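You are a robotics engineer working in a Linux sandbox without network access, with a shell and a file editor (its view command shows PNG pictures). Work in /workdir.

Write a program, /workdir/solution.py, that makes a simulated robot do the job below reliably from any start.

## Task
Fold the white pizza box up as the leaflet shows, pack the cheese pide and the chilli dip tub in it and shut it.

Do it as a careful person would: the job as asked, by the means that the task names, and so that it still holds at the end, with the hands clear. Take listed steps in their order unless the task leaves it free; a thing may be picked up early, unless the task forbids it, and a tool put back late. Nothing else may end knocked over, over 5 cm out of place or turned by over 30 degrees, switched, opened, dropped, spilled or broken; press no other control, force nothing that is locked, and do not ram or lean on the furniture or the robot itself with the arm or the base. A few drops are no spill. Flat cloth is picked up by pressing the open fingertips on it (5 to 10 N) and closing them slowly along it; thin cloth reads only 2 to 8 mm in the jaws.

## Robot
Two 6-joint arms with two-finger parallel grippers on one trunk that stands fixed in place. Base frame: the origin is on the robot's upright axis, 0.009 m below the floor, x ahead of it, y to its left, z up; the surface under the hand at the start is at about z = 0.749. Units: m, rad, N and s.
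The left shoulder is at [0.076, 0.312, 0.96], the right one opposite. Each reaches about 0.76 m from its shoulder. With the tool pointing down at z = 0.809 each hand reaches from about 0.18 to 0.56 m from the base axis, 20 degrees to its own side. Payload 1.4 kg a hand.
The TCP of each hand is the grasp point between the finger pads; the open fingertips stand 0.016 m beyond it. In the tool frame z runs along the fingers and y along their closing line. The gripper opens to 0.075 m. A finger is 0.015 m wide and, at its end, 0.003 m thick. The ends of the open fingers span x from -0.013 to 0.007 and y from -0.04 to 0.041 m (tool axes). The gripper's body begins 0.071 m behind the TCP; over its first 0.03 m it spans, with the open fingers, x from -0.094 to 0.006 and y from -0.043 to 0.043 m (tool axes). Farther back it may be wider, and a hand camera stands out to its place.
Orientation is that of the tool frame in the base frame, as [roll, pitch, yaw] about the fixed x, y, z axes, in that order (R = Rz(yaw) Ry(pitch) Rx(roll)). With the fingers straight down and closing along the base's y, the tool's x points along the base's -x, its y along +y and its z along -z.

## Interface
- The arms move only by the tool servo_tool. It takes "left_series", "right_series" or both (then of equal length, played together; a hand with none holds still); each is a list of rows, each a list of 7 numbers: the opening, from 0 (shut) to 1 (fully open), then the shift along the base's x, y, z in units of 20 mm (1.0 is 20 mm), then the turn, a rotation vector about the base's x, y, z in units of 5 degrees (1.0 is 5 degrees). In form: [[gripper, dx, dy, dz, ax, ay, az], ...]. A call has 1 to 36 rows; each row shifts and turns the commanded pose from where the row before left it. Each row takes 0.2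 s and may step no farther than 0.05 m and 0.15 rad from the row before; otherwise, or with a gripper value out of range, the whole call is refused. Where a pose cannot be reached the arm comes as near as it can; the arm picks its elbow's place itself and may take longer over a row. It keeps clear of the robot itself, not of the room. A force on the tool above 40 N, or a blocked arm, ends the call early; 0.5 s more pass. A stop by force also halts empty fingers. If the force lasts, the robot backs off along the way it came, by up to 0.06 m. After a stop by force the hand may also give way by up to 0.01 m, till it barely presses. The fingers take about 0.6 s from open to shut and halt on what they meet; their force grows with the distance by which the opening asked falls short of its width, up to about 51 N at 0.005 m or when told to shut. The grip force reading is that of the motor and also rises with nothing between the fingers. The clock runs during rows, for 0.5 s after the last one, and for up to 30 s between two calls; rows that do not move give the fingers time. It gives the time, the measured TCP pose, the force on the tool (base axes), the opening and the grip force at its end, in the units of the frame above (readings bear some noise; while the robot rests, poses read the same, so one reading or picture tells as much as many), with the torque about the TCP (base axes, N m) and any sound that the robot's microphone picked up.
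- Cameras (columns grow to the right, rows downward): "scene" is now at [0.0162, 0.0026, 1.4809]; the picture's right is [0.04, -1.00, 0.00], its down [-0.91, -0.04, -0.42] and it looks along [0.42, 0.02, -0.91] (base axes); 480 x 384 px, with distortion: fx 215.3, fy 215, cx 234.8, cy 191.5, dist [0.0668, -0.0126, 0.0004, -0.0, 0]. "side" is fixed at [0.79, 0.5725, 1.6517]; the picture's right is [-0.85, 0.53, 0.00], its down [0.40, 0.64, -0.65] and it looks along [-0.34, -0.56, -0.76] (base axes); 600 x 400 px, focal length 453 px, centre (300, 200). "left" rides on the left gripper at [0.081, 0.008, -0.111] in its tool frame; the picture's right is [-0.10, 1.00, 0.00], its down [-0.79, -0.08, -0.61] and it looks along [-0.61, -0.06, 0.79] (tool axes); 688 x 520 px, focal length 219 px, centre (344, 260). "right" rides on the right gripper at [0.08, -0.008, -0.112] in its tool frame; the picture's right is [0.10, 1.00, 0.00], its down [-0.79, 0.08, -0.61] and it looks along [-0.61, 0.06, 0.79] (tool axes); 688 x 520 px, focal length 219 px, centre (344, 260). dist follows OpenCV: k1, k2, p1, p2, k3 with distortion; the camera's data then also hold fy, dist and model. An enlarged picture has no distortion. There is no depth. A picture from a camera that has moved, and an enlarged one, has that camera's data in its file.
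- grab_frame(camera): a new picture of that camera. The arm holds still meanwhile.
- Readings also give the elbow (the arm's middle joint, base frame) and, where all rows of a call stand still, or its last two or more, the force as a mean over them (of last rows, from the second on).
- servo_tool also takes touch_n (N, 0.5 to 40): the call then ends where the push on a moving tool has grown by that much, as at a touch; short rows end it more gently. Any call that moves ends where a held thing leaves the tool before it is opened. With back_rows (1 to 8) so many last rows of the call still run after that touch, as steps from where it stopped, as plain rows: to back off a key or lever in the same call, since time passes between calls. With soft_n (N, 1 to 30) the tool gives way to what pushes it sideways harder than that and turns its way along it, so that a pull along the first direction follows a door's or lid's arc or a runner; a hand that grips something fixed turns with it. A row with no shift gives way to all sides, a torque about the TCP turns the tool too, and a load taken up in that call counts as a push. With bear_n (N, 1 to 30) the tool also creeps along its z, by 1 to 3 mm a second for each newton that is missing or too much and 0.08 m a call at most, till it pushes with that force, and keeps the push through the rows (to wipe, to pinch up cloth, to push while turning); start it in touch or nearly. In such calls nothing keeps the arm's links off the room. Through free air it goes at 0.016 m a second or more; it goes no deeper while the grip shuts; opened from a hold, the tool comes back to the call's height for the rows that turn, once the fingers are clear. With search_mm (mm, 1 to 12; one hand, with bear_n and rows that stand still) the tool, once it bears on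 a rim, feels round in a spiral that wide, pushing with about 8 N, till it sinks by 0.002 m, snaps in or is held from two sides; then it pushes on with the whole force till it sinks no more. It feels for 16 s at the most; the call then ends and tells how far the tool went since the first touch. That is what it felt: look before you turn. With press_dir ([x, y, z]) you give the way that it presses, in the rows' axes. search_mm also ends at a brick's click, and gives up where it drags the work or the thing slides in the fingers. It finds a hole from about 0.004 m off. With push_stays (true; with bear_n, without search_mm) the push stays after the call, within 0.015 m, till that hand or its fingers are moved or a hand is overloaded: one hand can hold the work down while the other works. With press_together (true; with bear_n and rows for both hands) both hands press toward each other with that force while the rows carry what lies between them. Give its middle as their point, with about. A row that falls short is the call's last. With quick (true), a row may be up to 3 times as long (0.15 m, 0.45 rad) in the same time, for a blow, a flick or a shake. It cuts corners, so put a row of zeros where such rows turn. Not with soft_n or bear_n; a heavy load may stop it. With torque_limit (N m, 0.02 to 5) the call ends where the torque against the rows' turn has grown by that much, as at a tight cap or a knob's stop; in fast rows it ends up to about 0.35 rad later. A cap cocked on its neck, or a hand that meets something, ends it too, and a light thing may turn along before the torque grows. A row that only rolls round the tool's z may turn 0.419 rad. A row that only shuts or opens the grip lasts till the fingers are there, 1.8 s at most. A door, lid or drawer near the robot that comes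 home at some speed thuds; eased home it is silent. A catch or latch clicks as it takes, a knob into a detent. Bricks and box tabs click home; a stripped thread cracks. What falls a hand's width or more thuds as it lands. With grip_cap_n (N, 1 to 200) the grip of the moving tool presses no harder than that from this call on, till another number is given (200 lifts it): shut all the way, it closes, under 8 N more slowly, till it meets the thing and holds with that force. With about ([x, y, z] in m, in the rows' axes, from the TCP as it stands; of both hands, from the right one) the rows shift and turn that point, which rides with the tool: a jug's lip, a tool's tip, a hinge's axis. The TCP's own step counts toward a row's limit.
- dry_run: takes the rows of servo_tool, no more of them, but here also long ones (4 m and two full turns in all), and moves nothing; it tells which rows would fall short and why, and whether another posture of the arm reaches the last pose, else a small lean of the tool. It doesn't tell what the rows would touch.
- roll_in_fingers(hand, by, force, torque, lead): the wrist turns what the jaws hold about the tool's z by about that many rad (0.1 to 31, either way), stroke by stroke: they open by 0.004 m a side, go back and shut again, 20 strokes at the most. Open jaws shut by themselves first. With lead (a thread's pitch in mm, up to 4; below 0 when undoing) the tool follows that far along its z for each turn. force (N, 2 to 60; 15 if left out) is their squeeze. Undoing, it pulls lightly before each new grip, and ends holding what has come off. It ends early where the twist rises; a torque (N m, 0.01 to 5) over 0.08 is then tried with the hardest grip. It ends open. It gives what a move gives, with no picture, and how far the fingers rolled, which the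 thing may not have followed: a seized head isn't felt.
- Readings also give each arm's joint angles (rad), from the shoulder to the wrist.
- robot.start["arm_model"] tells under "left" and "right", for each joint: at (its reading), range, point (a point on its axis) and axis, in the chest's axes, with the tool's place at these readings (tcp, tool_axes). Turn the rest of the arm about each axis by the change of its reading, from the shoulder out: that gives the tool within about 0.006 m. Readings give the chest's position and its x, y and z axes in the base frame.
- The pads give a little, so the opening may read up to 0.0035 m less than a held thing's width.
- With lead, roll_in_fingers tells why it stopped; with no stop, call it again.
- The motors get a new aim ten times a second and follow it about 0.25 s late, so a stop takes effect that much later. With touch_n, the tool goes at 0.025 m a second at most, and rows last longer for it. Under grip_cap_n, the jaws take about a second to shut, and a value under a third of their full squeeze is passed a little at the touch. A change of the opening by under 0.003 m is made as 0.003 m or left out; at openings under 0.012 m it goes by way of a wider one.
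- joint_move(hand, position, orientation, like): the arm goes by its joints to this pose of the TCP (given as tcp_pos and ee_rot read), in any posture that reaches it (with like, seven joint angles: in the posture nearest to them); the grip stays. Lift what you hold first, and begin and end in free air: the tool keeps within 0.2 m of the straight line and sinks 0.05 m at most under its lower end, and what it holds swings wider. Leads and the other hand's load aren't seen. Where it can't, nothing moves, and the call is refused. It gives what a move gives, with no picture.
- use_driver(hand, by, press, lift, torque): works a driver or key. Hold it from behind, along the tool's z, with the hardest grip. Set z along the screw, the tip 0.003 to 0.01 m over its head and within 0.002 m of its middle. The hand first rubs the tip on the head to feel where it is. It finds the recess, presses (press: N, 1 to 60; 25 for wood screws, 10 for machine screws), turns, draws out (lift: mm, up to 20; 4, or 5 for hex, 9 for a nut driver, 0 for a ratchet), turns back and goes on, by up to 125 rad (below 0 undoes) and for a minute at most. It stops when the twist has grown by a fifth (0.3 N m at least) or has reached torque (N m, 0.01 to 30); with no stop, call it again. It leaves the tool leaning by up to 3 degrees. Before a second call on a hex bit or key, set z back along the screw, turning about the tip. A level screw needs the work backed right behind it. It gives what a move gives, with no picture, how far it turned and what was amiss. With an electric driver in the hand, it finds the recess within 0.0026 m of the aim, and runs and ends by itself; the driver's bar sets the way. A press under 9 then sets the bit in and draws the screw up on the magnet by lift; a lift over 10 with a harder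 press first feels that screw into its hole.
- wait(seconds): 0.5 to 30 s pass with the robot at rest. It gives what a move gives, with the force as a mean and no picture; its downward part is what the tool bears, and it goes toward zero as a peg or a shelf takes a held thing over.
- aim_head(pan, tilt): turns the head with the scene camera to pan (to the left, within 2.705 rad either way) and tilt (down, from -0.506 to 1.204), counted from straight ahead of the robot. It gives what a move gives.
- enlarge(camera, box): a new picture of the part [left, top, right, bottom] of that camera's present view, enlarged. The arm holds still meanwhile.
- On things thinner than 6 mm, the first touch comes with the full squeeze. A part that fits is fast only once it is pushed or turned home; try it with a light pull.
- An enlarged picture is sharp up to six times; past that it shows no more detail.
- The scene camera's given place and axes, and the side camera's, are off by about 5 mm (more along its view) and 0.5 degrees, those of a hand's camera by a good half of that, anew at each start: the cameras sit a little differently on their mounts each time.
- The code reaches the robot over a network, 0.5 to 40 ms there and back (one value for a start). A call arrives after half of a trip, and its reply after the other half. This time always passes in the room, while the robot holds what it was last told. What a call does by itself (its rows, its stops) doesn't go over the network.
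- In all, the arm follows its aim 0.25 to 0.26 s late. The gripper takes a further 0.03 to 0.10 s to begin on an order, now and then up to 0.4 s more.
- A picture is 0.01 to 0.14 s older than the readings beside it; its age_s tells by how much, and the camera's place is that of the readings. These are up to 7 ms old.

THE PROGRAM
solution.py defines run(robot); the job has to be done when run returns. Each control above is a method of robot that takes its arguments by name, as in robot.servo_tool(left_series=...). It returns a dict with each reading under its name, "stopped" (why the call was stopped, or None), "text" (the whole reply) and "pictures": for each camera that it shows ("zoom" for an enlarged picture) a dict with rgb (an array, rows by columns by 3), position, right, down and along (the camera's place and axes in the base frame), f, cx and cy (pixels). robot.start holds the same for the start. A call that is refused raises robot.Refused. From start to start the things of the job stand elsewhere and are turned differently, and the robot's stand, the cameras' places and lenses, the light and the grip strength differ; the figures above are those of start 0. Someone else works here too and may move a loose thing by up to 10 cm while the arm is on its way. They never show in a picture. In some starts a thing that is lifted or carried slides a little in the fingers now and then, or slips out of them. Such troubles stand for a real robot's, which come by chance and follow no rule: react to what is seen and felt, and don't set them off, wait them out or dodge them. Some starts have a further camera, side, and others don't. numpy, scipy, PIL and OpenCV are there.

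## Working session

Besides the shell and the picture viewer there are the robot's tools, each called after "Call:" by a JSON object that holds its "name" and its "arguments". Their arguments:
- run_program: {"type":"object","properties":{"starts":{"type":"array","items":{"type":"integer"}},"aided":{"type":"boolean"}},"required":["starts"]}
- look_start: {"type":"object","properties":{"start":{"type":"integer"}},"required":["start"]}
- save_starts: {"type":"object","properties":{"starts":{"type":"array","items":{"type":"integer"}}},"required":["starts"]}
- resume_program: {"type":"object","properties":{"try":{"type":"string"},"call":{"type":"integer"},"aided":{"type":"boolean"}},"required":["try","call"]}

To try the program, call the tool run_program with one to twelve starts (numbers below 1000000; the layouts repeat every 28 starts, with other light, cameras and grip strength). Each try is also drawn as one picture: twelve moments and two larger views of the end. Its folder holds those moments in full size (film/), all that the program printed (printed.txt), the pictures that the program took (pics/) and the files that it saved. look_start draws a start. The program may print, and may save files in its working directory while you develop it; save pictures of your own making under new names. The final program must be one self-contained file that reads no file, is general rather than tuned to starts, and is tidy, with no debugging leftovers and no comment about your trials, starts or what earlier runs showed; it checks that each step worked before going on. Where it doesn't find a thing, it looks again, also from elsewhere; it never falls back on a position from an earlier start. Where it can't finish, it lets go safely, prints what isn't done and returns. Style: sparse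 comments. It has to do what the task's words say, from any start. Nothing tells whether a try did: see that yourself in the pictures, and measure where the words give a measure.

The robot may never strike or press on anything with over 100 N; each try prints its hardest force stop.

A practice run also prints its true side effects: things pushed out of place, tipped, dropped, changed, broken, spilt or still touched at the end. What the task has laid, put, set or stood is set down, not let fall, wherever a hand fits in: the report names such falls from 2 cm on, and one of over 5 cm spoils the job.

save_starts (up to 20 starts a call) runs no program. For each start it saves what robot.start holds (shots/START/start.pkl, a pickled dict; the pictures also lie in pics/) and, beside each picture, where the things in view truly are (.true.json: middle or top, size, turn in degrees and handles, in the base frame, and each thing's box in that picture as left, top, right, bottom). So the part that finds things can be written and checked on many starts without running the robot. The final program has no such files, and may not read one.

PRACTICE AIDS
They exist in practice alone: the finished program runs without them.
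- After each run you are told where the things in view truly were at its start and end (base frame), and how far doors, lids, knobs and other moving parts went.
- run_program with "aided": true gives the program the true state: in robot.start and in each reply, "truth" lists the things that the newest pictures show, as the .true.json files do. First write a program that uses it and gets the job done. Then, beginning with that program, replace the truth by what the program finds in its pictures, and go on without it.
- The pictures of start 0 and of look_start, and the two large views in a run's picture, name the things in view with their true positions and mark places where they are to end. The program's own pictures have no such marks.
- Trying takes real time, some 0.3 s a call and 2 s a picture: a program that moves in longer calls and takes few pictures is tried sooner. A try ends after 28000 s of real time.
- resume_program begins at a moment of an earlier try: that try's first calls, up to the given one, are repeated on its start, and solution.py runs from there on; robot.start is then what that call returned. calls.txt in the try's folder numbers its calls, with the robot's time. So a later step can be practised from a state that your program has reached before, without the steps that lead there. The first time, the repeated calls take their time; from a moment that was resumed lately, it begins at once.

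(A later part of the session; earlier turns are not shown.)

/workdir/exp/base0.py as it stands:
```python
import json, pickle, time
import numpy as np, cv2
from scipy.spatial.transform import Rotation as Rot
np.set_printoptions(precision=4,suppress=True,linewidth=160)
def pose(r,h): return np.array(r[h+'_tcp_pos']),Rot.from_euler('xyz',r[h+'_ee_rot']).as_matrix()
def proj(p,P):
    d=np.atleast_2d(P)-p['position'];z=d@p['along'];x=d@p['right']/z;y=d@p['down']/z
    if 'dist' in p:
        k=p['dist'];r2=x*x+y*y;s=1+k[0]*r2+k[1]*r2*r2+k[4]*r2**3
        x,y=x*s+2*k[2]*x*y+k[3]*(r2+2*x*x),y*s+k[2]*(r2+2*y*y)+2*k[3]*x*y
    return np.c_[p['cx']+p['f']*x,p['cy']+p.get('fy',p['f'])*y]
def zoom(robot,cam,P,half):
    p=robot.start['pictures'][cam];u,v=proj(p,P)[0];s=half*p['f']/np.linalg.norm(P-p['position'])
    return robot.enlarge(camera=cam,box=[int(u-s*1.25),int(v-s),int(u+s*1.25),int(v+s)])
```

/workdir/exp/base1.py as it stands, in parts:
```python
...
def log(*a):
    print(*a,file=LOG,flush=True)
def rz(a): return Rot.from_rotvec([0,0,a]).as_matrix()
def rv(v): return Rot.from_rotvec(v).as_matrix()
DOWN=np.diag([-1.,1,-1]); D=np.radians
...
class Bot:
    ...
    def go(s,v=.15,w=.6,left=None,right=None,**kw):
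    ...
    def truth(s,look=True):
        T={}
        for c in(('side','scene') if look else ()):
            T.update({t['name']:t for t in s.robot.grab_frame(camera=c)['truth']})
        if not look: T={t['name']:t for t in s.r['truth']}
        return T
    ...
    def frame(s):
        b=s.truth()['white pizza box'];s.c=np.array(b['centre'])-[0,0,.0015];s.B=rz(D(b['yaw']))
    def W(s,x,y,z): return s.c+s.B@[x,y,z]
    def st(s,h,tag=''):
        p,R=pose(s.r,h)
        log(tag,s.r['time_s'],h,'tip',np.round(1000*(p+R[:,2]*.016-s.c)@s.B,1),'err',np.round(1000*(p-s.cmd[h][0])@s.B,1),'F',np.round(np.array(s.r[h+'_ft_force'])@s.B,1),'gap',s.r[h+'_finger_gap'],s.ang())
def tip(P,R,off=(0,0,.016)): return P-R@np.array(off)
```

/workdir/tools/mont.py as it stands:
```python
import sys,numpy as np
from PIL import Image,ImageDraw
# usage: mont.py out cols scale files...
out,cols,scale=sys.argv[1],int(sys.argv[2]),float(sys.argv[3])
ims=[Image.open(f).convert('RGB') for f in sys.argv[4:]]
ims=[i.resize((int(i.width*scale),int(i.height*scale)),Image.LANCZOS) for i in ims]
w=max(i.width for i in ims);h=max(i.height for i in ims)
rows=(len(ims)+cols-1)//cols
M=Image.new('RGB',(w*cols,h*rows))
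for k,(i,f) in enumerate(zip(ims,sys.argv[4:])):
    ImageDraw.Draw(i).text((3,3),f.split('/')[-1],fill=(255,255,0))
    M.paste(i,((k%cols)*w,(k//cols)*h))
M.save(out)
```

```bash
cd /workdir; d=$(ls -d runs/*|tail -1); cut -c1-150 $d/log.txt | sed 's/box \[0.422, 0.026, 0.735\] -95.0 0//; s/  */ /g'; python3 tools/mont.py pics/b.png 3 0.8 $d/pics/*zoom.png $(ls $d/pics/*right.png | tail -3)
```

```text
 2.0 left tip [-72.2 -2.1 40.3] err [-2.1 -2. 0.3] F [-2.8 -5.1 0.4] gap 0.0 
 2.0 right tip [149.4 -0.5 58.7] err [-1.6 -0.6 2.9] F [-1.1 -0.8 0.7] gap 0.0751 
d 2.9 left tip [-71.3 -0.8 38.1] err [-1.3 -0.7 1.1] F [-0.3 -0. 0.5] gap 0.0 
d 2.9 right tip [149.1 -0.4 54.1] err [-1.9 -0.5 1.3] F [ 0.2 -1.4 1.3] gap 0.0751 
d 3.6 left tip [-71.3 -0.7 34.6] err [-1.3 -0.6 0.6] F [-1.9 -2.7 -0.4] gap 0.0 
d 3.6 right tip [150.3 -0.5 51.5] err [-0.7 -0.5 1.7] F [ 0.5 -1.1 1.6] gap 0.0751 
d 4.3 left tip [-71.4 -0.1 32. ] err [-1.4 -0. 1. ] F [-0.6 -2.8 0.4] gap 0.0 
d 4.3 right tip [149.7 0.7 50.3] err [-1.3 0.6 3.5] F [-0.2 0.2 0.5] gap 0.0751 
d 5.1 left tip [-70.5 0.4 30.1] err [-0.5 0.5 2.1] F [-2.4 -4.8 1.6] gap 0.0 
d 5.1 right tip [149.6 -0.2 47.6] err [-1.5 -0.3 3.8] F [0.5 1.1 0.5] gap 0.0751 
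d 6.2 left tip [-69.6 1.8 26.7] err [0.4 1.7 1.7] F [ 2.3 5.5 -0.5] gap 0.0 
d 6.2 right tip [150. 0.4 44.2] err [-1. 0.3 3.4] F [ 0.1 -0.5 0.1] gap 0.0751 
d 7.0 left tip [-69.9 1.8 24.4] err [0.1 1.7 2.4] F [0.4 0.6 1.1] gap 0.0 
d 7.0 right tip [150.8 0.6 41.3] err [-0.2 0.5 3.5] F [-0.3 0.1 0.8] gap 0.0751 
d 7.7 left tip [-70.9 0.9 20.8] err [-0.9 0.8 1.8] F [ 0.2 -0.2 -0.2] gap 0.0 
d 7.7 right tip [150.9 -0.2 37.8] err [-0.2 -0.3 3. ] F [ 1. -2.9 0.6] gap 0.0751 
d 8.4 left tip [-70.2 1.6 18.9] err [-0.2 1.6 2.9] F [ 0.2 0.6 -0.1] gap 0.0 
d 8.4 right tip [151.3 1.2 34.1] err [0.2 1.1 2.3] F [ 0.5 -2.9 1.3] gap 0.0751 
d 9.2 left tip [-70.3 1. 16.1] err [-0.3 1. 3.1] F [-0.3 -0.6 0.7] gap 0.0 
d 9.2 right tip [151.8 1.3 30.5] err [0.7 1.2 1.7] F [-1.3 -0.3 1.4] gap 0.0751 
d 9.9 left tip [-69.7 0.6 13.3] err [0.3 0.5 3.3] F [-0.7 0.2 1.8] gap 0.0 
d 9.9 right tip [151. 2.6 27.7] err [0. 2.5 1.9] F [-0.4 0.6 0.3] gap 0.0751 
d 10.7 left tip [-70.7 -0.5 9.1] err [-0.6 -0.5 2.1] F [-1.8 -2.1 1.9] gap 0.0 
d 10.7 right tip [150.8 2.9 25.6] err [-0.2 2.7 2.8] F [ 0.3 -0.2 0.4] gap 0.0751 
d 11.4 left tip [-69.7 1.1 8. ] err [0.2 1. 4. ] F [0.1 0.9 1.4] gap 0.0 
d 11.4 right tip [151.3 1.3 22. ] err [0.2 1.2 2.2] F [0.4 1.1 1.1] gap 0.0751 
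d 12.2 left tip [-69.7 1.3 4.9] err [0.2 1.2 3.9] F [-0.1 0.9 -0.2] gap 0.0 
d 12.2 right tip [151. 0.6 18.8] err [-0. 0.6 2. ] F [ 1.2 -1.7 1.5] gap 0.0751 
d 12.9 left tip [-69.9 1.4 3.8] err [0.1 1.3 5.8] F [-0.2 -0.1 2.2] gap 0.0 
d 12.9 right tip [150.5 0.7 16.4] err [-0.5 0.6 2.6] F [-0.6 1.8 0.7] gap 0.0751 
d 13.6 left tip [-69.4 1.1 3.7] err [0.5 1.1 8.7] F [-0.1 -0.1 1.9] gap 0.0 
d 13.6 right tip [151. 1.1 15.4] err [0. 1. 4.6] F [-0.3 -1.4 2. ] gap 0.0747 
d 14.4 left tip [-69.9 1.4 3.6] err [ 0.1 1.3 11.6] F [ 1.3 -1.5 4.6] gap 0.0 
d 14.4 right tip [150. 1.4 14.9] err [-0.9 1.3 7.1] F [-1. -0.8 3.9] gap 0.0747 
d 15.1 left tip [-70.2 1.4 3.5] err [-0.2 1.4 14.5] F [-1.7 -0.7 6.5] gap 0.0 
d 15.1 right tip [149.9 1.4 15.1] err [-1. 1.3 7.3] F [0.8 0.1 1.7] gap 0.0747 
d 15.9 left tip [-69.7 1.3 3.4] err [ 0.2 1.2 17.4] F [-0.7 -1.1 7.5] gap 0.0 
d 15.9 right tip [149.9 1.4 15.1] err [-1. 1.3 7.3] F [ 0.3 -0.6 2.8] gap 0.0751 
 !! ["stopped in row 4 (right hand): the force on the tool changed by as much as was asked; the commanded pose now lies on the row's line, as far al
touch 18.3 right tip [151.2 -0. 32.1] err [0. 0. 0.] F [-0.6 0.3 -0.4] gap 0.0751 
in 19.0 right tip [150.9 -0.2 32. ] err [ 1.7 -0.1 -0.1] F [-0.2 -1.1 -0.2] gap 0.0751 
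in 19.8 right tip [149. -0.6 32.3] err [ 1.8 -0.5 0.2] F [ 0.2 -1.4 -0.2] gap 0.0751 
in 20.5 right tip [147.1 -0. 33. ] err [1.9 0. 0.9] F [ 0.9 -0.8 -0.6] gap 0.0751 
in 21.3 right tip [145.2 -0.9 33.1] err [ 2. -0.8 1. ] F [ 0.4 -0.7 -0.1] gap 0.0751 
in 22.0 right tip [142.2 -1.5 33.5] err [ 1. -1.4 1.4] F [-0.2 -1. 0. ] gap 0.0751 
in 22.7 right tip [140.4 -1.1 33.8] err [ 1.2 -1. 1.7] F [ 0.5 -1.6 0.5] gap 0.0751 
in 23.5 right tip [138.8 -0.7 34.2] err [ 1.7 -0.7 2.1] F [ 0.6 -1. 0.4] gap 0.0751 
in 24.2 right tip [135.6 -0.7 34.1] err [ 0.5 -0.7 1.9] F [0.1 1. 0.9] gap 0.0751 
in 25.0 right tip [134.4 -0.1 34. ] err [ 1.3 -0.1 1.8] F [ 0.1 -2.6 0.4] gap 0.0751 
in 25.7 right tip [132. -0.9 34.2] err [ 0.9 -0.9 2. ] F [-0.4 -1.1 -0.9] gap 0.0751 
in 26.4 right tip [129.3 -0.4 34.1] err [ 0.2 -0.4 1.9] F [ 0.3 -1.3 1. ] gap 0.0751 
in 27.2 right tip [126.5 -0.4 33.3] err [-0.7 -0.4 1.1] F [ 0.4 -0.2 0.8] gap 0.0751 
arc10 28.2 right tip [127.3 -1.5 35. ] err [ 0.8 -1.3 -4. ] F [ 0.9 -0.3 -0.5] gap 0.0751 
arc20 29.1 right tip [126.2 -1. 42.8] err [ 1.6 -0.9 -3. ] F [ 0.7 -0.1 -0.1] gap 0.0751 
arc30 30.1 right tip [122.7 -2.2 49.2] err [ 1.2 -2. -2.9] F [ 1.4 0.8 -0.5] gap 0.0751 
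arc40 31.0 right tip [118.5 -1.5 55.5] err [ 1.1 -1.4 -2.3] F [ 0.5 -2.6 0. ] gap 0.0751 
arc50 32.0 right tip [113.5 -2.2 59.2] err [ 1.3 -2. -3.5] F [ 0.4 -1.9 -1.3] gap 0.0751 
arc60 32.9 right tip [108. -2. 63.4] err [ 1.8 -1.9 -3.3] F [ 0. 0. -0.9] gap 0.0751 
arc70 33.9 right tip [101.4 -1.8 66.9] err [ 1.9 -1.6 -2.8] F [ 0.2 -0.2 0.2] gap 0.0751 
arc80 34.8 right tip [94.3 -0.8 70.5] err [ 1.9 -0.8 -1. ] F [ 1.8 -3.6 0.7] gap 0.0751 
arc90 35.7 right tip [85.7 1.1 75.1] err [0.6 1. 2.9] F [ 0.7 -1.8 0.7] gap 0.0751 
free 37.0 right tip [ 86.3 -1.7 128.9] err [ 1.1 -1.6 -3.2] F [ 1.4 -1.4 -1.8] gap 0.0751 
w 38.5 right tip [ 86.4 -1.9 128.4] err [ 1.2 -1.8 -3.7] F [0.7 0.3 0. ] gap 0.0751 
w 41.0 right tip [ 86.4 -1.8 128.4] err [ 1.2 -1.7 -3.7] F [ 0.4 0.1 -0.2] gap 0.0751 
w 45.6 right tip [ 86.4 -1.8 128.4] err [ 1.2 -1.7 -3.7] F [ 0.9 -0.1 -1. ] gap 0.0751 
w 54.1 right tip [ 86.4 -1.8 128.4] err [ 1.2 -1.7 -3.7] F [ 1.1 0.6 -0.9] gap 0.0751 
```

View /workdir/pics/b.png

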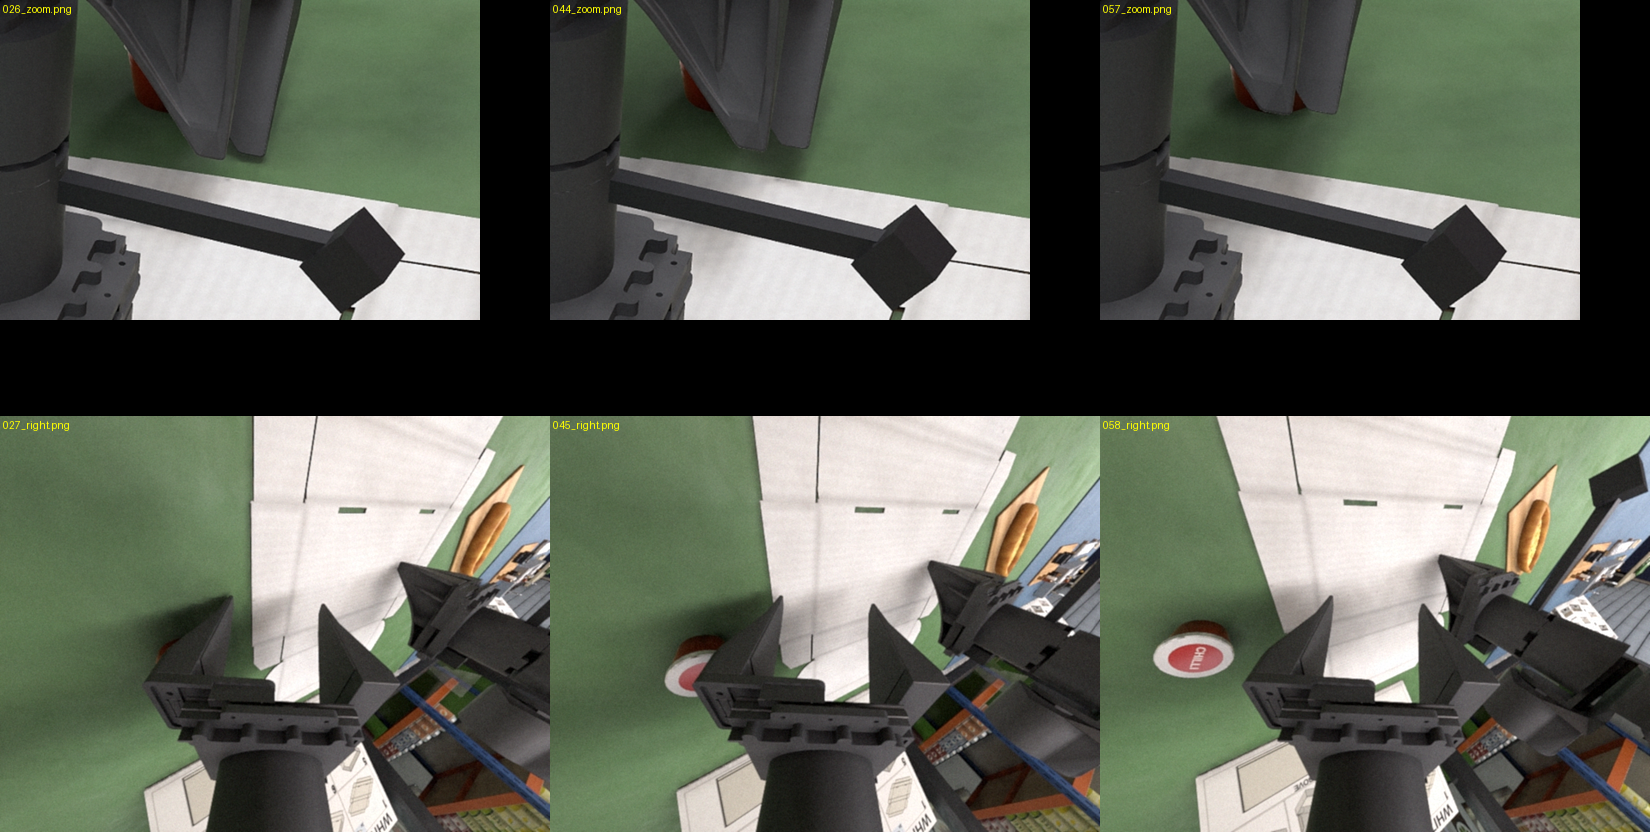

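```bash
cd /workdir; grep '!!' runs/005_start13/log.txt; cat exp/base0.py exp/base1.py - > solution.py <<'E'
def run(robot):
    b=Bot(robot);b.frame()
    R0=b.B@rz(D(90))@DOWN
    Rr=rv(b.B[:,1]*D(25))@R0
    off=(0,-.0375,.016)
    b.go(left=[(tip(b.W(-.07,0,.04),R0),R0,0)],right=[(tip(b.W(.18,0,.04),Rr,off),Rr,1)])
    b.go(left=[(tip(b.W(-.07,0,-.025),R0),R0,0)],right=[(tip(b.W(.18,0,-.005),Rr,off),Rr,1)],v=.05)
    b.truth();b.st('left');b.st('right')
    for i in range(5):
        b.go(right=[(b.cmd['right'][0]-b.B[:,0]*.0045,)]);b.st('right','in')
    p0=b.cmd['right'][0]
    for a in range(10,61,10):
        b.go(right=[(p0+b.B@[.04*(np.cos(D(a))-1),0,.035*np.sin(D(a))],)],v=.03);b.st('right',f'arc{a}')
    for x,z in((.135,.025),(.125,.025),(.115,.025),(.105,.025),(.095,.022),(.09,.012),(.09,0.0)):
        b.go(right=[(tip(b.W(.17,0,.012),Rr,off),)],v=.05);b.st('right','free')
        b.go(right=[(tip(b.W(.14,0,.025),Rr,off),),(tip(b.W(x,0,.025),Rr,off),),(tip(b.W(x,0,z),Rr,off),)],v=.05);b.st('right','push')
        b.go(right=[(tip(b.W(.14,0,.025),Rr,off),)],v=.05)
    b.go(right=[(b.cmd['right'][0]+[0,0,.06],)]);b.st('right','free')
    for i in range(5):
        b.r=robot.wait(seconds=2**i);b.st('right','w')
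E
cat > tools/lg <<'E'
#!/bin/bash
d=$(ls -d /workdir/runs/*|tail -${1:-1}|head -1); cut -c1-${2:-170} $d/log.txt | sed 's/  */ /g'
E
chmod +x tools/lg
```

```text
   !! ["stopped in row 4 (right hand): the force on the tool changed by as much as was asked; the commanded pose now lies on the row's line, as far along as the tool got"]
```

Call:
{"name": "run_program", "arguments": {"starts": [13], "aided": true}}

```text
start 13: the program ran to its end; ended at 83 s after 44 calls; force stops 0; side effects: st box is still touched; picture: runs/006_start13/film.png
truly, at the start (base frame, m): white pizza box middle [0.422, 0.026, 0.735], turned -95.0 degrees; cheese pide middle [0.441, 0.345, 0.751], turned 36.0 degrees; white pizza box inside top [0.423, 0.026, 0.737], turned -95.0 degrees; chilli dip tub middle [0.448, -0.213, 0.75], turned -39.0 degrees; white pizza box right front ear middle [0.312, -0.109, 0.735], turned to -0.0 degrees (shut 90.0, open 0.0); white pizza box left front ear middle [0.338, 0.178, 0.735], turned to -0.0 degrees (shut 90.0, open 0.0); white pizza box left side middle [0.435, 0.17, 0.735], turned to 0.0 degrees (shut 90.0, open 0.0); white pizza box right side middle [0.408, -0.118, 0.735], turned to 0.0 degrees (shut 90.0, open 0.0); white pizza box front wall middle [0.328, 0.035, 0.735], turned to -0.0 degrees (shut 90.0, open 0.0); white pizza box wall top middle [0.302, 0.037, 0.735], turned to -0.0 degrees (shut 90.0, open 0.0); white pizza box inner wall middle [0.277, 0.039, 0.735], turned to -0.0 degrees (shut 90.0, open 0.0); white pizza box left back ear middle [0.528, 0.161, 0.735], turned to 0.0 degrees (shut 90.0, open 0.0); white pizza box right back ear middle [0.502, -0.126, 0.735], turned to 0.0 degrees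 (shut 90.0, open 0.0); pide board middle [0.441, 0.345, 0.737], turned -52.0 degrees; white pizza box back wall middle [0.515, 0.018, 0.735], turned to -0.0 degrees (shut 90.0, open 0.0); white pizza box left lid wing middle [0.619, 0.143, 0.735], turned to 0.0 degrees (shut 90.0, open 0.0)
truly, at the end (base frame, m): white pizza box middle [0.422, 0.026, 0.735], turned -95.0 degrees; cheese pide middle [0.441, 0.345, 0.751], turned 36.0 degrees; white pizza box inside top [0.423, 0.026, 0.737], turned -95.0 degrees; chilli dip tub middle [0.448, -0.213, 0.75], turned -39.0 degrees; white pizza box left side middle [0.435, 0.169, 0.735], turned to 0.0 degrees (shut 90.0, open 0.0); white pizza box back wall middle [0.516, 0.017, 0.735], turned to 0.0 degrees (shut 90.0, open 0.0); white pizza box front wall middle [0.328, 0.034, 0.735], turned to -0.0 degrees (shut 90.0, open 0.0); white pizza box right side middle [0.409, -0.118, 0.735], turned to 0.0 degrees (shut 90.0, open 0.0); white pizza box left back ear middle [0.528, 0.161, 0.735], turned to 0.0 degrees (shut 90.0, open 0.0); white pizza box left front ear middle [0.338, 0.178, 0.735], turned to -0.0 degrees (shut 90.0, open 0.0); white pizza box wall top middle [0.302, 0.037, 0.735], turned to -0.0 degrees (shut 90.0, open 0.0); white pizza box right front ear middle [0.312, -0.109, 0.735], turned to -0.0 degrees (shut 90.0, open 0.0); white pizza box right back ear middle [0.502, -0.126, 0.735], turned to 0.0 degrees (shut 90.0, open 0.0); white pizza box inner wall middle [0.277, 0.039, 0.735], turned to -0.0 degrees (shut 90.0, open 0.0); white pizza box lid middle [0.604, 0.009, 0.735], turned to -0.0 degrees (shut 90.0, open 0.0); white pizza box left lid wing middle [0.619, 0.142, 0.735], turned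 to 0.0 degrees (shut 90.0, open 0.0)
truly, parts that move: white pizza box right front ear turns from 90 (shut) to 0 (open) degrees: -0 at the start, -0 to -0 on the way, -0 at the end; white pizza box left front ear turns from 90 (shut) to 0 (open) degrees: -0 at the start, -0 to -0 on the way, -0 at the end; white pizza box left side turns from 90 (shut) to 0 (open) degrees: 0 at the start, 0 to 0 on the way, 0 at the end; white pizza box right side turns from 90 (shut) to 0 (open) degrees: 0 at the start, 0 to 0 on the way, 0 at the end; white pizza box front wall turns from 90 (shut) to 0 (open) degrees: -0 at the start, -0 to -0 on the way, -0 at the end; white pizza box wall top turns from 90 (shut) to 0 (open) degrees: -0 at the start, -0 to -0 on the way, -0 at the end; white pizza box inner wall turns from 90 (shut) to 0 (open) degrees: -0 at the start, -0 to -0 on the way, -0 at the end; white pizza box left back ear turns from 90 (shut) to 0 (open) degrees: 0 at the start, 0 to 0 on the way, 0 at the end
```

```bash
cd /workdir; tools/lg | sed 's/box \[0.422, 0.026, 0.735\] -95.0 0//; s/gap 0.075.//'
```

```text
 4.0 left tip [-70.2 1.7 3.1] err [-0.3 1.6 28.1] F [-1.6 -2.7 11.7] gap 0.0 
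 4.0 right tip [145.3 -0.1 12.1] err [-0.8 -0.3 1.3] F [-0.5 0.2 -0.5]  
in 4.8 right tip [143. -0.2 12.2] err [ 1.4 -0.3 1.4] F [ 1.9 -1. 1. ]  
in 5.5 right tip [138.5 -0.3 12.4] err [ 1.4 -0.3 1.6] F [-0.7 0.1 0. ]  
in 6.3 right tip [136.7 0.1 12.5] err [4.1 0.1 1.7] F [ 0. 1. -0.1]  
in 7.0 right tip [130.4 -1.7 12.3] err [ 2.3 -1.7 1.5] F [-0.1 -1.3 0.5]  
in 7.8 right tip [129.9 -1.2 12.1] err [ 6.2 -1.2 1.4] F [ 2.1 -1.3 1.1]  
arc10 8.7 right tip [129.8 -1.8 12.4] err [ 6.7 -1.7 -4.4] F [ 1.6 0.9 -0.1]  
arc20 9.6 right tip [125.6 -1.6 17.3] err [ 4.3 -1.6 -5.4] F [-1.3 0.7 -1.1]  
arc30 10.6 right tip [121.8 -1.4 24.6] err [ 3.5 -1.4 -3.6] F [ 1.3 0.7 -0.9]  
arc40 11.5 right tip [116.8 -1. 27.9] err [ 2.4 -1.1 -5.3] F [0.4 0.2 0.4]  
arc50 12.5 right tip [111.6 -1.1 33. ] err [ 2.3 -1.1 -4.6] F [-0.3 4.3 -2.4]  
arc60 13.4 right tip [105.7 -2.2 36. ] err [ 2.1 -2.1 -5.2] F [-0.3 -0.6 -0.3]  
free 14.7 right tip [135.3 -1.3 25.3] err [-0.8 -1.2 -2.5] F [-0.2 0.3 -0.2]  
push 16.5 right tip [101.9 -0.9 40. ] err [ 0.9 -0.8 -0.8] F [ 0.5 -0.5 -0.3]  
free 18.6 right tip [135.7 0.7 27.6] err [-0.4 0.7 -0.2] F [-1.2 1.7 -0.1]  
push 20.5 right tip [91.6 -1. 42.1] err [ 0.7 -1. 1.3] F [ 0.4 -1.4 1.2]  
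free 22.8 right tip [135.9 -1.5 26.6] err [-0.2 -1.5 -1.2] F [-0.7 0.6 -0.2]  
push 24.9 right tip [81.5 -0.5 43. ] err [ 0.6 -0.6 2.2] F [ 0.6 -1.5 0.7]  
free 27.4 right tip [136.7 -1.5 26.4] err [ 0.6 -1.5 -1.4] F [ 0.1 -1.8 0.4]  
push 29.8 right tip [70.6 -0.3 41.8] err [-0.3 -0.4 1. ] F [ 0.4 -1.3 0.8]  
free 32.4 right tip [135.8 -1.4 26.4] err [-0.3 -1.4 -1.4] F [-1.1 1.4 0.1]  
push 35.0 right tip [61.8 0.3 40.1] err [0.9 0.3 2.3] F [-0.6 -2.3 1.6]  
free 37.9 right tip [135.6 0.6 28.7] err [-0.5 0.5 0.9] F [-0. 0.2 0.3]  
push 40.6 right tip [55.9 1.2 31. ] err [-0. 1.2 3.2] F [ 0.1 -0.4 1. ]  
free 43.7 right tip [135.1 -0. 26.5] err [-1. -0. -1.3] F [-2.2 4.2 -1.3]  
push 46.6 right tip [53.9 1.9 21.5] err [-2. 1.9 5.7] F [0.2 0.1 0.9]  
free 49.5 right tip [107.4 -2.4 97.9] err [ 1.3 -2.4 -2.9] F [-0.1 -0.7 -0.1]  
w 51.0 right tip [107.5 -2.4 97.7] err [ 1.4 -2.4 -3.1] F [-0.2 0.2 -0.7]  
w 53.6 right tip [107.5 -2.4 97.7] err [ 1.4 -2.4 -3.1] F [ 0.4 -0.4 -0.2]  
w 58.1 right tip [107.5 -2.4 97.7] err [ 1.4 -2.4 -3.1] F [0.3 1. 1.1]  
w 66.6 right tip [107.5 -2.4 97.7] err [ 1.4 -2.4 -3.1] F [ 1. 0.7 -0.2]  
w 83.2 right tip [107.4 -2.4 97.7] err [ 1.3 -2.4 -3.1] F [-0.6 -1. 0. ]  
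```

```bash
cd /workdir; cat >> exp/base1.py <<'E'
def probe(b,h,press=.005):
    for i in range(12):
        e=(pose(b.r,h)[0]-b.cmd[h][0])[2]
        if e>.007: break
        b.go(**{h:[(b.cmd[h][0]-[0,0,.006],)]},v=.03)
    b.go(**{h:[(b.cmd[h][0]+[0,0,e-press],)]},v=.03)
E
cat exp/base0.py exp/base1.py - > solution.py <<'E'
def run(robot):
    b=Bot(robot);b.frame()
    R0=b.B@rz(D(90))@DOWN
    Rr=rv(b.B[:,1]*D(25))@R0
    off=(0,-.0375,.016)
    b.go(left=[(tip(b.W(-.07,0,.04),R0),R0,0)],right=[(tip(b.W(.18,-.03,.04),Rr,off),Rr,1)])
    b.go(left=[(tip(b.W(-.07,0,-.03),R0),R0,0)],right=[(tip(b.W(.18,-.03,-.005),Rr,off),Rr,1)],v=.05)
    probe(b,'right')
    b.truth();b.st('left');b.st('right')
    for i in range(12):
        b.go(right=[(b.cmd['right'][0]-b.B[:,0]*.0045,)]);b.st('right','in')
        if (pose(b.r,'right')[0]-b.cmd['right'][0])@b.B[:,0]>.012: break
    zoom(robot,'side',b.W(.16,0,.02),.07);robot.grab_frame(camera='right')
    p0=b.cmd['right'][0]
    for a in range(10,61,10):
        b.go(right=[(p0+b.B@[.03*(np.cos(D(a))-1),0,.045*np.sin(D(a))],)],v=.03);b.st('right',f'arc{a}')
    zoom(robot,'side',b.W(.16,0,.02),.07);robot.grab_frame(camera='right')
    for x,z in((.135,.025),(.125,.025),(.115,.025),(.105,.025),(.095,.022),(.09,.012),(.09,0.0)):
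        b.go(right=[(tip(b.W(.17,-.03,.008),Rr,off),)],v=.05);b.st('right','free')
        b.go(right=[(tip(b.W(.14,-.03,.02),Rr,off),),(tip(b.W(x,-.03,.025),Rr,off),),(tip(b.W(x,-.03,z),Rr,off),)],v=.05);b.st('right','push')
        b.go(right=[(tip(b.W(.14,-.03,.025),Rr,off),)],v=.05)
    b.go(right=[(b.cmd['right'][0]+[0,0,.06],)]);b.st('right','free')
    for i in range(5):
        b.r=robot.wait(seconds=2**i);b.st('right','w')
E
```

```text
(no output)
```

Call:
{"name": "run_program", "arguments": {"starts": [19], "aided": true}}

```text
start 19: the program ran to its end; ended at 87 s after 49 calls; force stops 0; side effects: st box is still touched; picture: runs/007_start19/film.png
truly, at the start (base frame, m): white pizza box middle [0.42, 0.006, 0.742], turned -110.0 degrees; cheese pide middle [0.479, 0.305, 0.758], turned -33.0 degrees; white pizza box inside top [0.422, 0.005, 0.744], turned -110.0 degrees; chilli dip tub middle [0.444, -0.301, 0.757], turned -154.0 degrees; pide board middle [0.479, 0.305, 0.744], turned -121.0 degrees; white pizza box left front ear middle [0.377, 0.174, 0.742], turned to -0.0 degrees (shut 90.0, open 0.0); white pizza box right back ear middle [0.46, -0.161, 0.742], turned to 0.0 degrees (shut 90.0, open 0.0); white pizza box right side middle [0.372, -0.13, 0.742], turned to 0.0 degrees (shut 90.0, open 0.0)
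truly, at the end (base frame, m): white pizza box middle [0.42, 0.006, 0.742], turned -110.0 degrees; cheese pide middle [0.479, 0.305, 0.758], turned -33.0 degrees; white pizza box inside top [0.422, 0.005, 0.744], turned -110.0 degrees; chilli dip tub middle [0.444, -0.301, 0.757], turned -154.0 degrees; white pizza box left side middle [0.469, 0.142, 0.742], turned to 0.0 degrees (shut 90.0, open 0.0); white pizza box left back ear middle [0.557, 0.11, 0.742], turned to 0.0 degrees (shut 90.0, open 0.0); white pizza box right side middle [0.372, -0.13, 0.742], turned to 0.0 degrees (shut 90.0, open 0.0); white pizza box left front ear middle [0.378, 0.174, 0.742], turned to -0.0 degrees (shut 90.0, open 0.0); white pizza box back wall middle [0.509, -0.026, 0.742], turned to 0.0 degrees (shut 90.0, open 0.0); white pizza box front wall middle [0.332, 0.037, 0.742], turned to -0.0 degrees (shut 90.0, open 0.0); white pizza box right front ear middle [0.281, -0.097, 0.742], turned to 0.0 degrees (shut 90.0, open 0.0); white pizza box wall top middle [0.307, 0.046, 0.742], turned to -0.0 degrees (shut 90.0, open 0.0); white pizza box inner wall middle [0.283, 0.055, 0.742], turned to -0.0 degrees (shut 90.0, open 0.0); white pizza box right back ear middle [0.46, -0.161, 0.742], turned to 0.0 degrees (shut 90.0, open 0.0); white pizza box left lid wing middle [0.641, 0.069, 0.742], turned to 0.0 degrees (shut 90.0, open 0.0); white pizza box lid middle [0.593, -0.056, 0.742], turned to -0.0 degrees (shut 90.0, open 0.0)
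truly, parts that move: white pizza box left front ear turns from 90 (shut) to 0 (open) degrees: -0 at the start, -0 to -0 on the way, -0 at the end; white pizza box right back ear turns from 90 (shut) to 0 (open) degrees: 0 at the start, 0 to 0 on the way, 0 at the end; white pizza box right side turns from 90 (shut) to 0 (open) degrees: 0 at the start, 0 to 0 on the way, 0 at the end; white pizza box left side turns from 90 (shut) to 0 (open) degrees: 0 at the start, 0 to 0 on the way, 0 at the end; white pizza box right front ear turns from 90 (shut) to 0 (open) degrees: -0 at the start, -0 to -0 on the way, 0 at the end; white pizza box left back ear turns from 90 (shut) to 0 (open) degrees: 0 at the start, 0 to 0 on the way, 0 at the end; white pizza box back wall turns from 90 (shut) to 0 (open) degrees: -0 at the start, -0 to -0 on the way, 0 at the end; white pizza box front wall turns from 90 (shut) to 0 (open) degrees: -0 at the start, -0 to -0 on the way, -0 at the end
```

```bash
cd /workdir; tools/lg | sed 's/gap 0.075.//'
```

```text
 8.2 left tip [-69.5 1.5 1.3] err [ 0.4 1.4 31.3] F [-1.5 -3.7 12.7] gap 0.0 box [0.42, 0.006, 0.742] -110.0 0
 8.2 right tip [145.8 -28.9 17.9] err [-0.1 1.2 5.7] F [1.1 0.2 3.8] box [0.42, 0.006, 0.742] -110.0 0
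in 9.0 right tip [145.4 -29. 17.1] err [3.8 1. 5. ] F [ 3.5 -1.3 7. ] box [0.42, 0.006, 0.742] -110.0 0
in 9.7 right tip [144.9 -29.3 16.6] err [7.6 0.6 4.6] F [5.3 0.2 7.5] box [0.42, 0.006, 0.742] -110.0 0
in 10.5 right tip [144.6 -29.5 16. ] err [11.6 0.4 4.1] F [ 4.8 -0.5 8. ] box [0.42, 0.006, 0.742] -110.0 0
in 11.2 right tip [144. -29.2 15.2] err [15.3 0.8 3.4] F [ 6.3 -0. 9.3] box [0.42, 0.006, 0.742] -110.0 0
arc10 12.2 right tip [135.4 -34. 17.9] err [ 7.4 -3.9 -1.8] F [ 0.6 -2. 1.1] box [0.42, 0.006, 0.742] -110.0 0
arc20 13.1 right tip [130.4 -29.7 22.6] err [ 3.9 0.2 -4.8] F [ 0.7 -0.6 -0.5] box [0.42, 0.006, 0.742] -110.0 0
arc30 14.0 right tip [129.1 -28.9 30.6] err [ 4.8 1. -3.9] F [ 0.2 -0.2 -0.2] box [0.42, 0.006, 0.742] -110.0 0
arc40 15.0 right tip [126.2 -28.5 36.9] err [ 4.9 1.4 -4. ] F [ 0.2 0.2 -1.3] box [0.42, 0.006, 0.742] -110.0 0
arc50 15.9 right tip [121.8 -29.1 43.7] err [ 4.4 0.9 -2.8] F [-0.6 1.3 -1.6] box [0.42, 0.006, 0.742] -110.0 0
arc60 16.8 right tip [117.7 -31.7 47.7] err [ 4.6 -1.7 -3.3] F [ 0.5 -1.2 -0.7] box [0.42, 0.006, 0.742] -110.0 0
free 18.2 right tip [136.6 -31.6 24.8] err [ 0.5 -1.6 1. ] F [-0.2 -0.6 1.3] box [0.42, 0.006, 0.742] -110.0 0
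push 19.9 right tip [104.4 -29.9 40.8] err [ 3.4 0.1 -0. ] F [ 0.9 -1.1 -0.2] box [0.42, 0.006, 0.742] -110.0 0
free 22.0 right tip [136.2 -28.8 25.2] err [0.1 1.1 1.4] F [ 0.1 -1. 1. ] box [0.42, 0.006, 0.742] -110.0 0
push 23.9 right tip [ 93.2 -30.1 41.5] err [ 2.3 -0.1 0.7] F [ 0.1 -0.7 -0.9] box [0.42, 0.006, 0.742] -110.0 0
free 26.2 right tip [139. -31.3 22.4] err [ 2.8 -1.3 -1.3] F [-1.2 -0.1 -0.2] box [0.42, 0.006, 0.742] -110.0 0
push 28.3 right tip [ 82.5 -29.7 40.9] err [1.6 0.3 0.1] F [ 0.4 -0.6 0. ] box [0.42, 0.006, 0.742] -110.0 0
free 30.8 right tip [138.4 -30.7 21.7] err [ 2.3 -0.6 -2. ] F [-0.1 0.4 1.1] box [0.42, 0.006, 0.742] -110.0 0
push 33.1 right tip [ 73.2 -29.8 41.2] err [2.3 0.2 0.4] F [ 0.5 -1.2 -0.8] box [0.42, 0.006, 0.742] -110.0 0
free 35.8 right tip [137.2 -31. 23.2] err [ 1. -1. -0.5] F [-1.7 0.5 -0.4] box [0.42, 0.006, 0.742] -110.0 0
push 38.3 right tip [ 63.7 -31.2 38.7] err [ 2.7 -1.2 0.9] F [0.2 0.5 0.3] box [0.42, 0.006, 0.742] -110.0 0
free 41.2 right tip [139. -31.4 22.7] err [ 2.8 -1.4 -1. ] F [-1.8 1.2 -0.8] box [0.42, 0.006, 0.742] -110.0 0
push 44.1 right tip [ 57.6 -28.8 30.5] err [1.6 1.2 2.7] F [ 0.6 -0.8 1. ] box [0.42, 0.006, 0.742] -110.0 0
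free 47.2 right tip [136.5 -30. 23.1] err [ 0.3 -0.1 -0.6] F [-1. 0.6 0.6] box [0.42, 0.006, 0.742] -110.0 0
push 50.3 right tip [ 56.2 -28. 20.6] err [0.3 2. 4.8] F [ 2.5 -1.2 4. ] box [0.42, 0.006, 0.742] -110.0 0
free 53.0 right tip [111.4 -31.1 97.1] err [ 5.2 -1.1 -3.6] F [-0.1 -1.3 -2.5] box [0.42, 0.006, 0.742] -110.0 0
w 54.5 right tip [112. -31.7 96.6] err [ 5.8 -1.7 -4.1] F [ 0.2 -0.2 -0.7] box [0.42, 0.006, 0.742] -110.0 0
w 57.0 right tip [112. -31.7 96.6] err [ 5.8 -1.7 -4.1] F [-0. -0.8 -0.2] box [0.42, 0.006, 0.742] -110.0 0
w 61.5 right tip [112. -31.7 96.6] err [ 5.8 -1.7 -4.1] F [ 0.6 0.2 -0.3] box [0.42, 0.006, 0.742] -110.0 0
w 70.0 right tip [112. -31.7 96.7] err [ 5.8 -1.7 -4. ] F [-0.4 -0.7 -0.2] box [0.42, 0.006, 0.742] -110.0 0
w 86.6 right tip [112. -31.7 96.7] err [ 5.8 -1.7 -4. ] F [ 0. 0.2 -0.8] box [0.42, 0.006, 0.742] -110.0 0
```

```bash
cd /workdir; cat > exp/kin.py <<'E'
def rodr(a,t):
    K=np.array([[0,-a[2],a[1]],[a[2],0,-a[0]],[-a[1],a[0],0]])
    return np.eye(3)+np.sin(t)*K+(1-np.cos(t))*K@K
class Kin:
    def __init__(s,start,h):
        m=start['arm_model'][h];k=[0,1,3,4,5,6];c=np.array([0,0,start['chest position'][2]])
        s.q0=np.array(m['at'])[k];s.lim=np.array(m['range'])[k];s.pt=np.array(m['point'])[k]+c
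        a=np.array(m['axis'])[k];s.ax=a/np.linalg.norm(a,axis=1)[:,None]
        s.p0=np.array(m['tcp'])+c;s.R0=Rot.from_matrix(np.array(m['tool_axes']).T).as_matrix()
    def fk(s,q,full=False):
        R=np.eye(3);t=np.zeros(3);P=[];A=[]
        for i in range(6):
            P.append(R@s.pt[i]+t);A.append(R@s.ax[i])
            Q=rodr(s.ax[i],q[i]-s.q0[i]);t=t+R@(s.pt[i]-Q@s.pt[i]);R=R@Q
        return (R@s.p0+t,R@s.R0)+((np.array(P),np.array(A)) if full else ())
    def ik(s,p,R,q):
        q=np.array(q,float)
        for it in range(40):
            p1,R1,P,A=s.fk(q,True)
            e=np.r_[p-p1,.2*Rot.from_matrix(R@R1.T).as_rotvec()]
            if np.linalg.norm(e)<1e-5: break
            J=np.r_[np.cross(A,p1-P).T,.2*A.T]
            d=np.linalg.solve(J.T@J+1e-5*np.eye(6),J.T@e)
            q+=d*min(1,.4/np.abs(d).max())
        ok=np.linalg.norm(e)<1e-3
        return q,(min((q-s.lim[:,0]).min(),(s.lim[:,1]-q).min()) if ok else -9)
def joints(r,h): return np.array(r[h+'_joint angles'])[[0,1,3,4,5,6]]
E
cat exp/base0.py exp/base1.py exp/kin.py - > solution.py <<'E'
def run(robot):
    b=Bot(robot);rng=np.random.default_rng(0)
    park={'left':(np.array([.3,.45,.97]),DOWN),'right':(np.array([.3,-.45,.97]),DOWN)}
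    b.go(left=[park['left']],right=[park['right']]);b.frame()
    data={'start':{k:v for k,v in robot.start.items() if k!='pictures'},'truth':b.truth(),'obs':[]}
    data['scene']=[zoom(robot,'scene',b.W(0,.05,0),.26)['pictures']['zoom']]
    for x in(-.1,.1):
        for y in(-.08,.07,.2): data['scene'].append(zoom(robot,'scene',b.W(x,y,0),.11)['pictures']['zoom'])
    for h in park:
        K=Kin(robot.start,h);n=0
        while n<24:
            sg=1 if h=='left' else -1
            p=b.W(rng.uniform(-.12,.12)-sg*.05,rng.uniform(-.1,.2),rng.uniform(.06,.14))
            R=rv([rng.uniform(-.6,.6),rng.uniform(-.6,.6),0])@rz(rng.uniform(-1.3,1.3)-sg*.6)@DOWN
            q,m=K.ik(p,R,joints(b.r,h))
            if m<.15: continue
            n+=1
            b.go(**{h:[(p,R,[1,1,0,.5][n%4])]},v=.2,w=.7)
            b.go(**{h:[(p,R)]})
            r=robot.grab_frame(camera=h);data['obs'].append((h,{k:v for k,v in b.r.items() if k.startswith(h)},r['pictures'][h],(p,R)))
        b.go(**{h:[park[h]]})
    pickle.dump(data,open('data.pkl','wb'))
E
```

```text
(no output)
```

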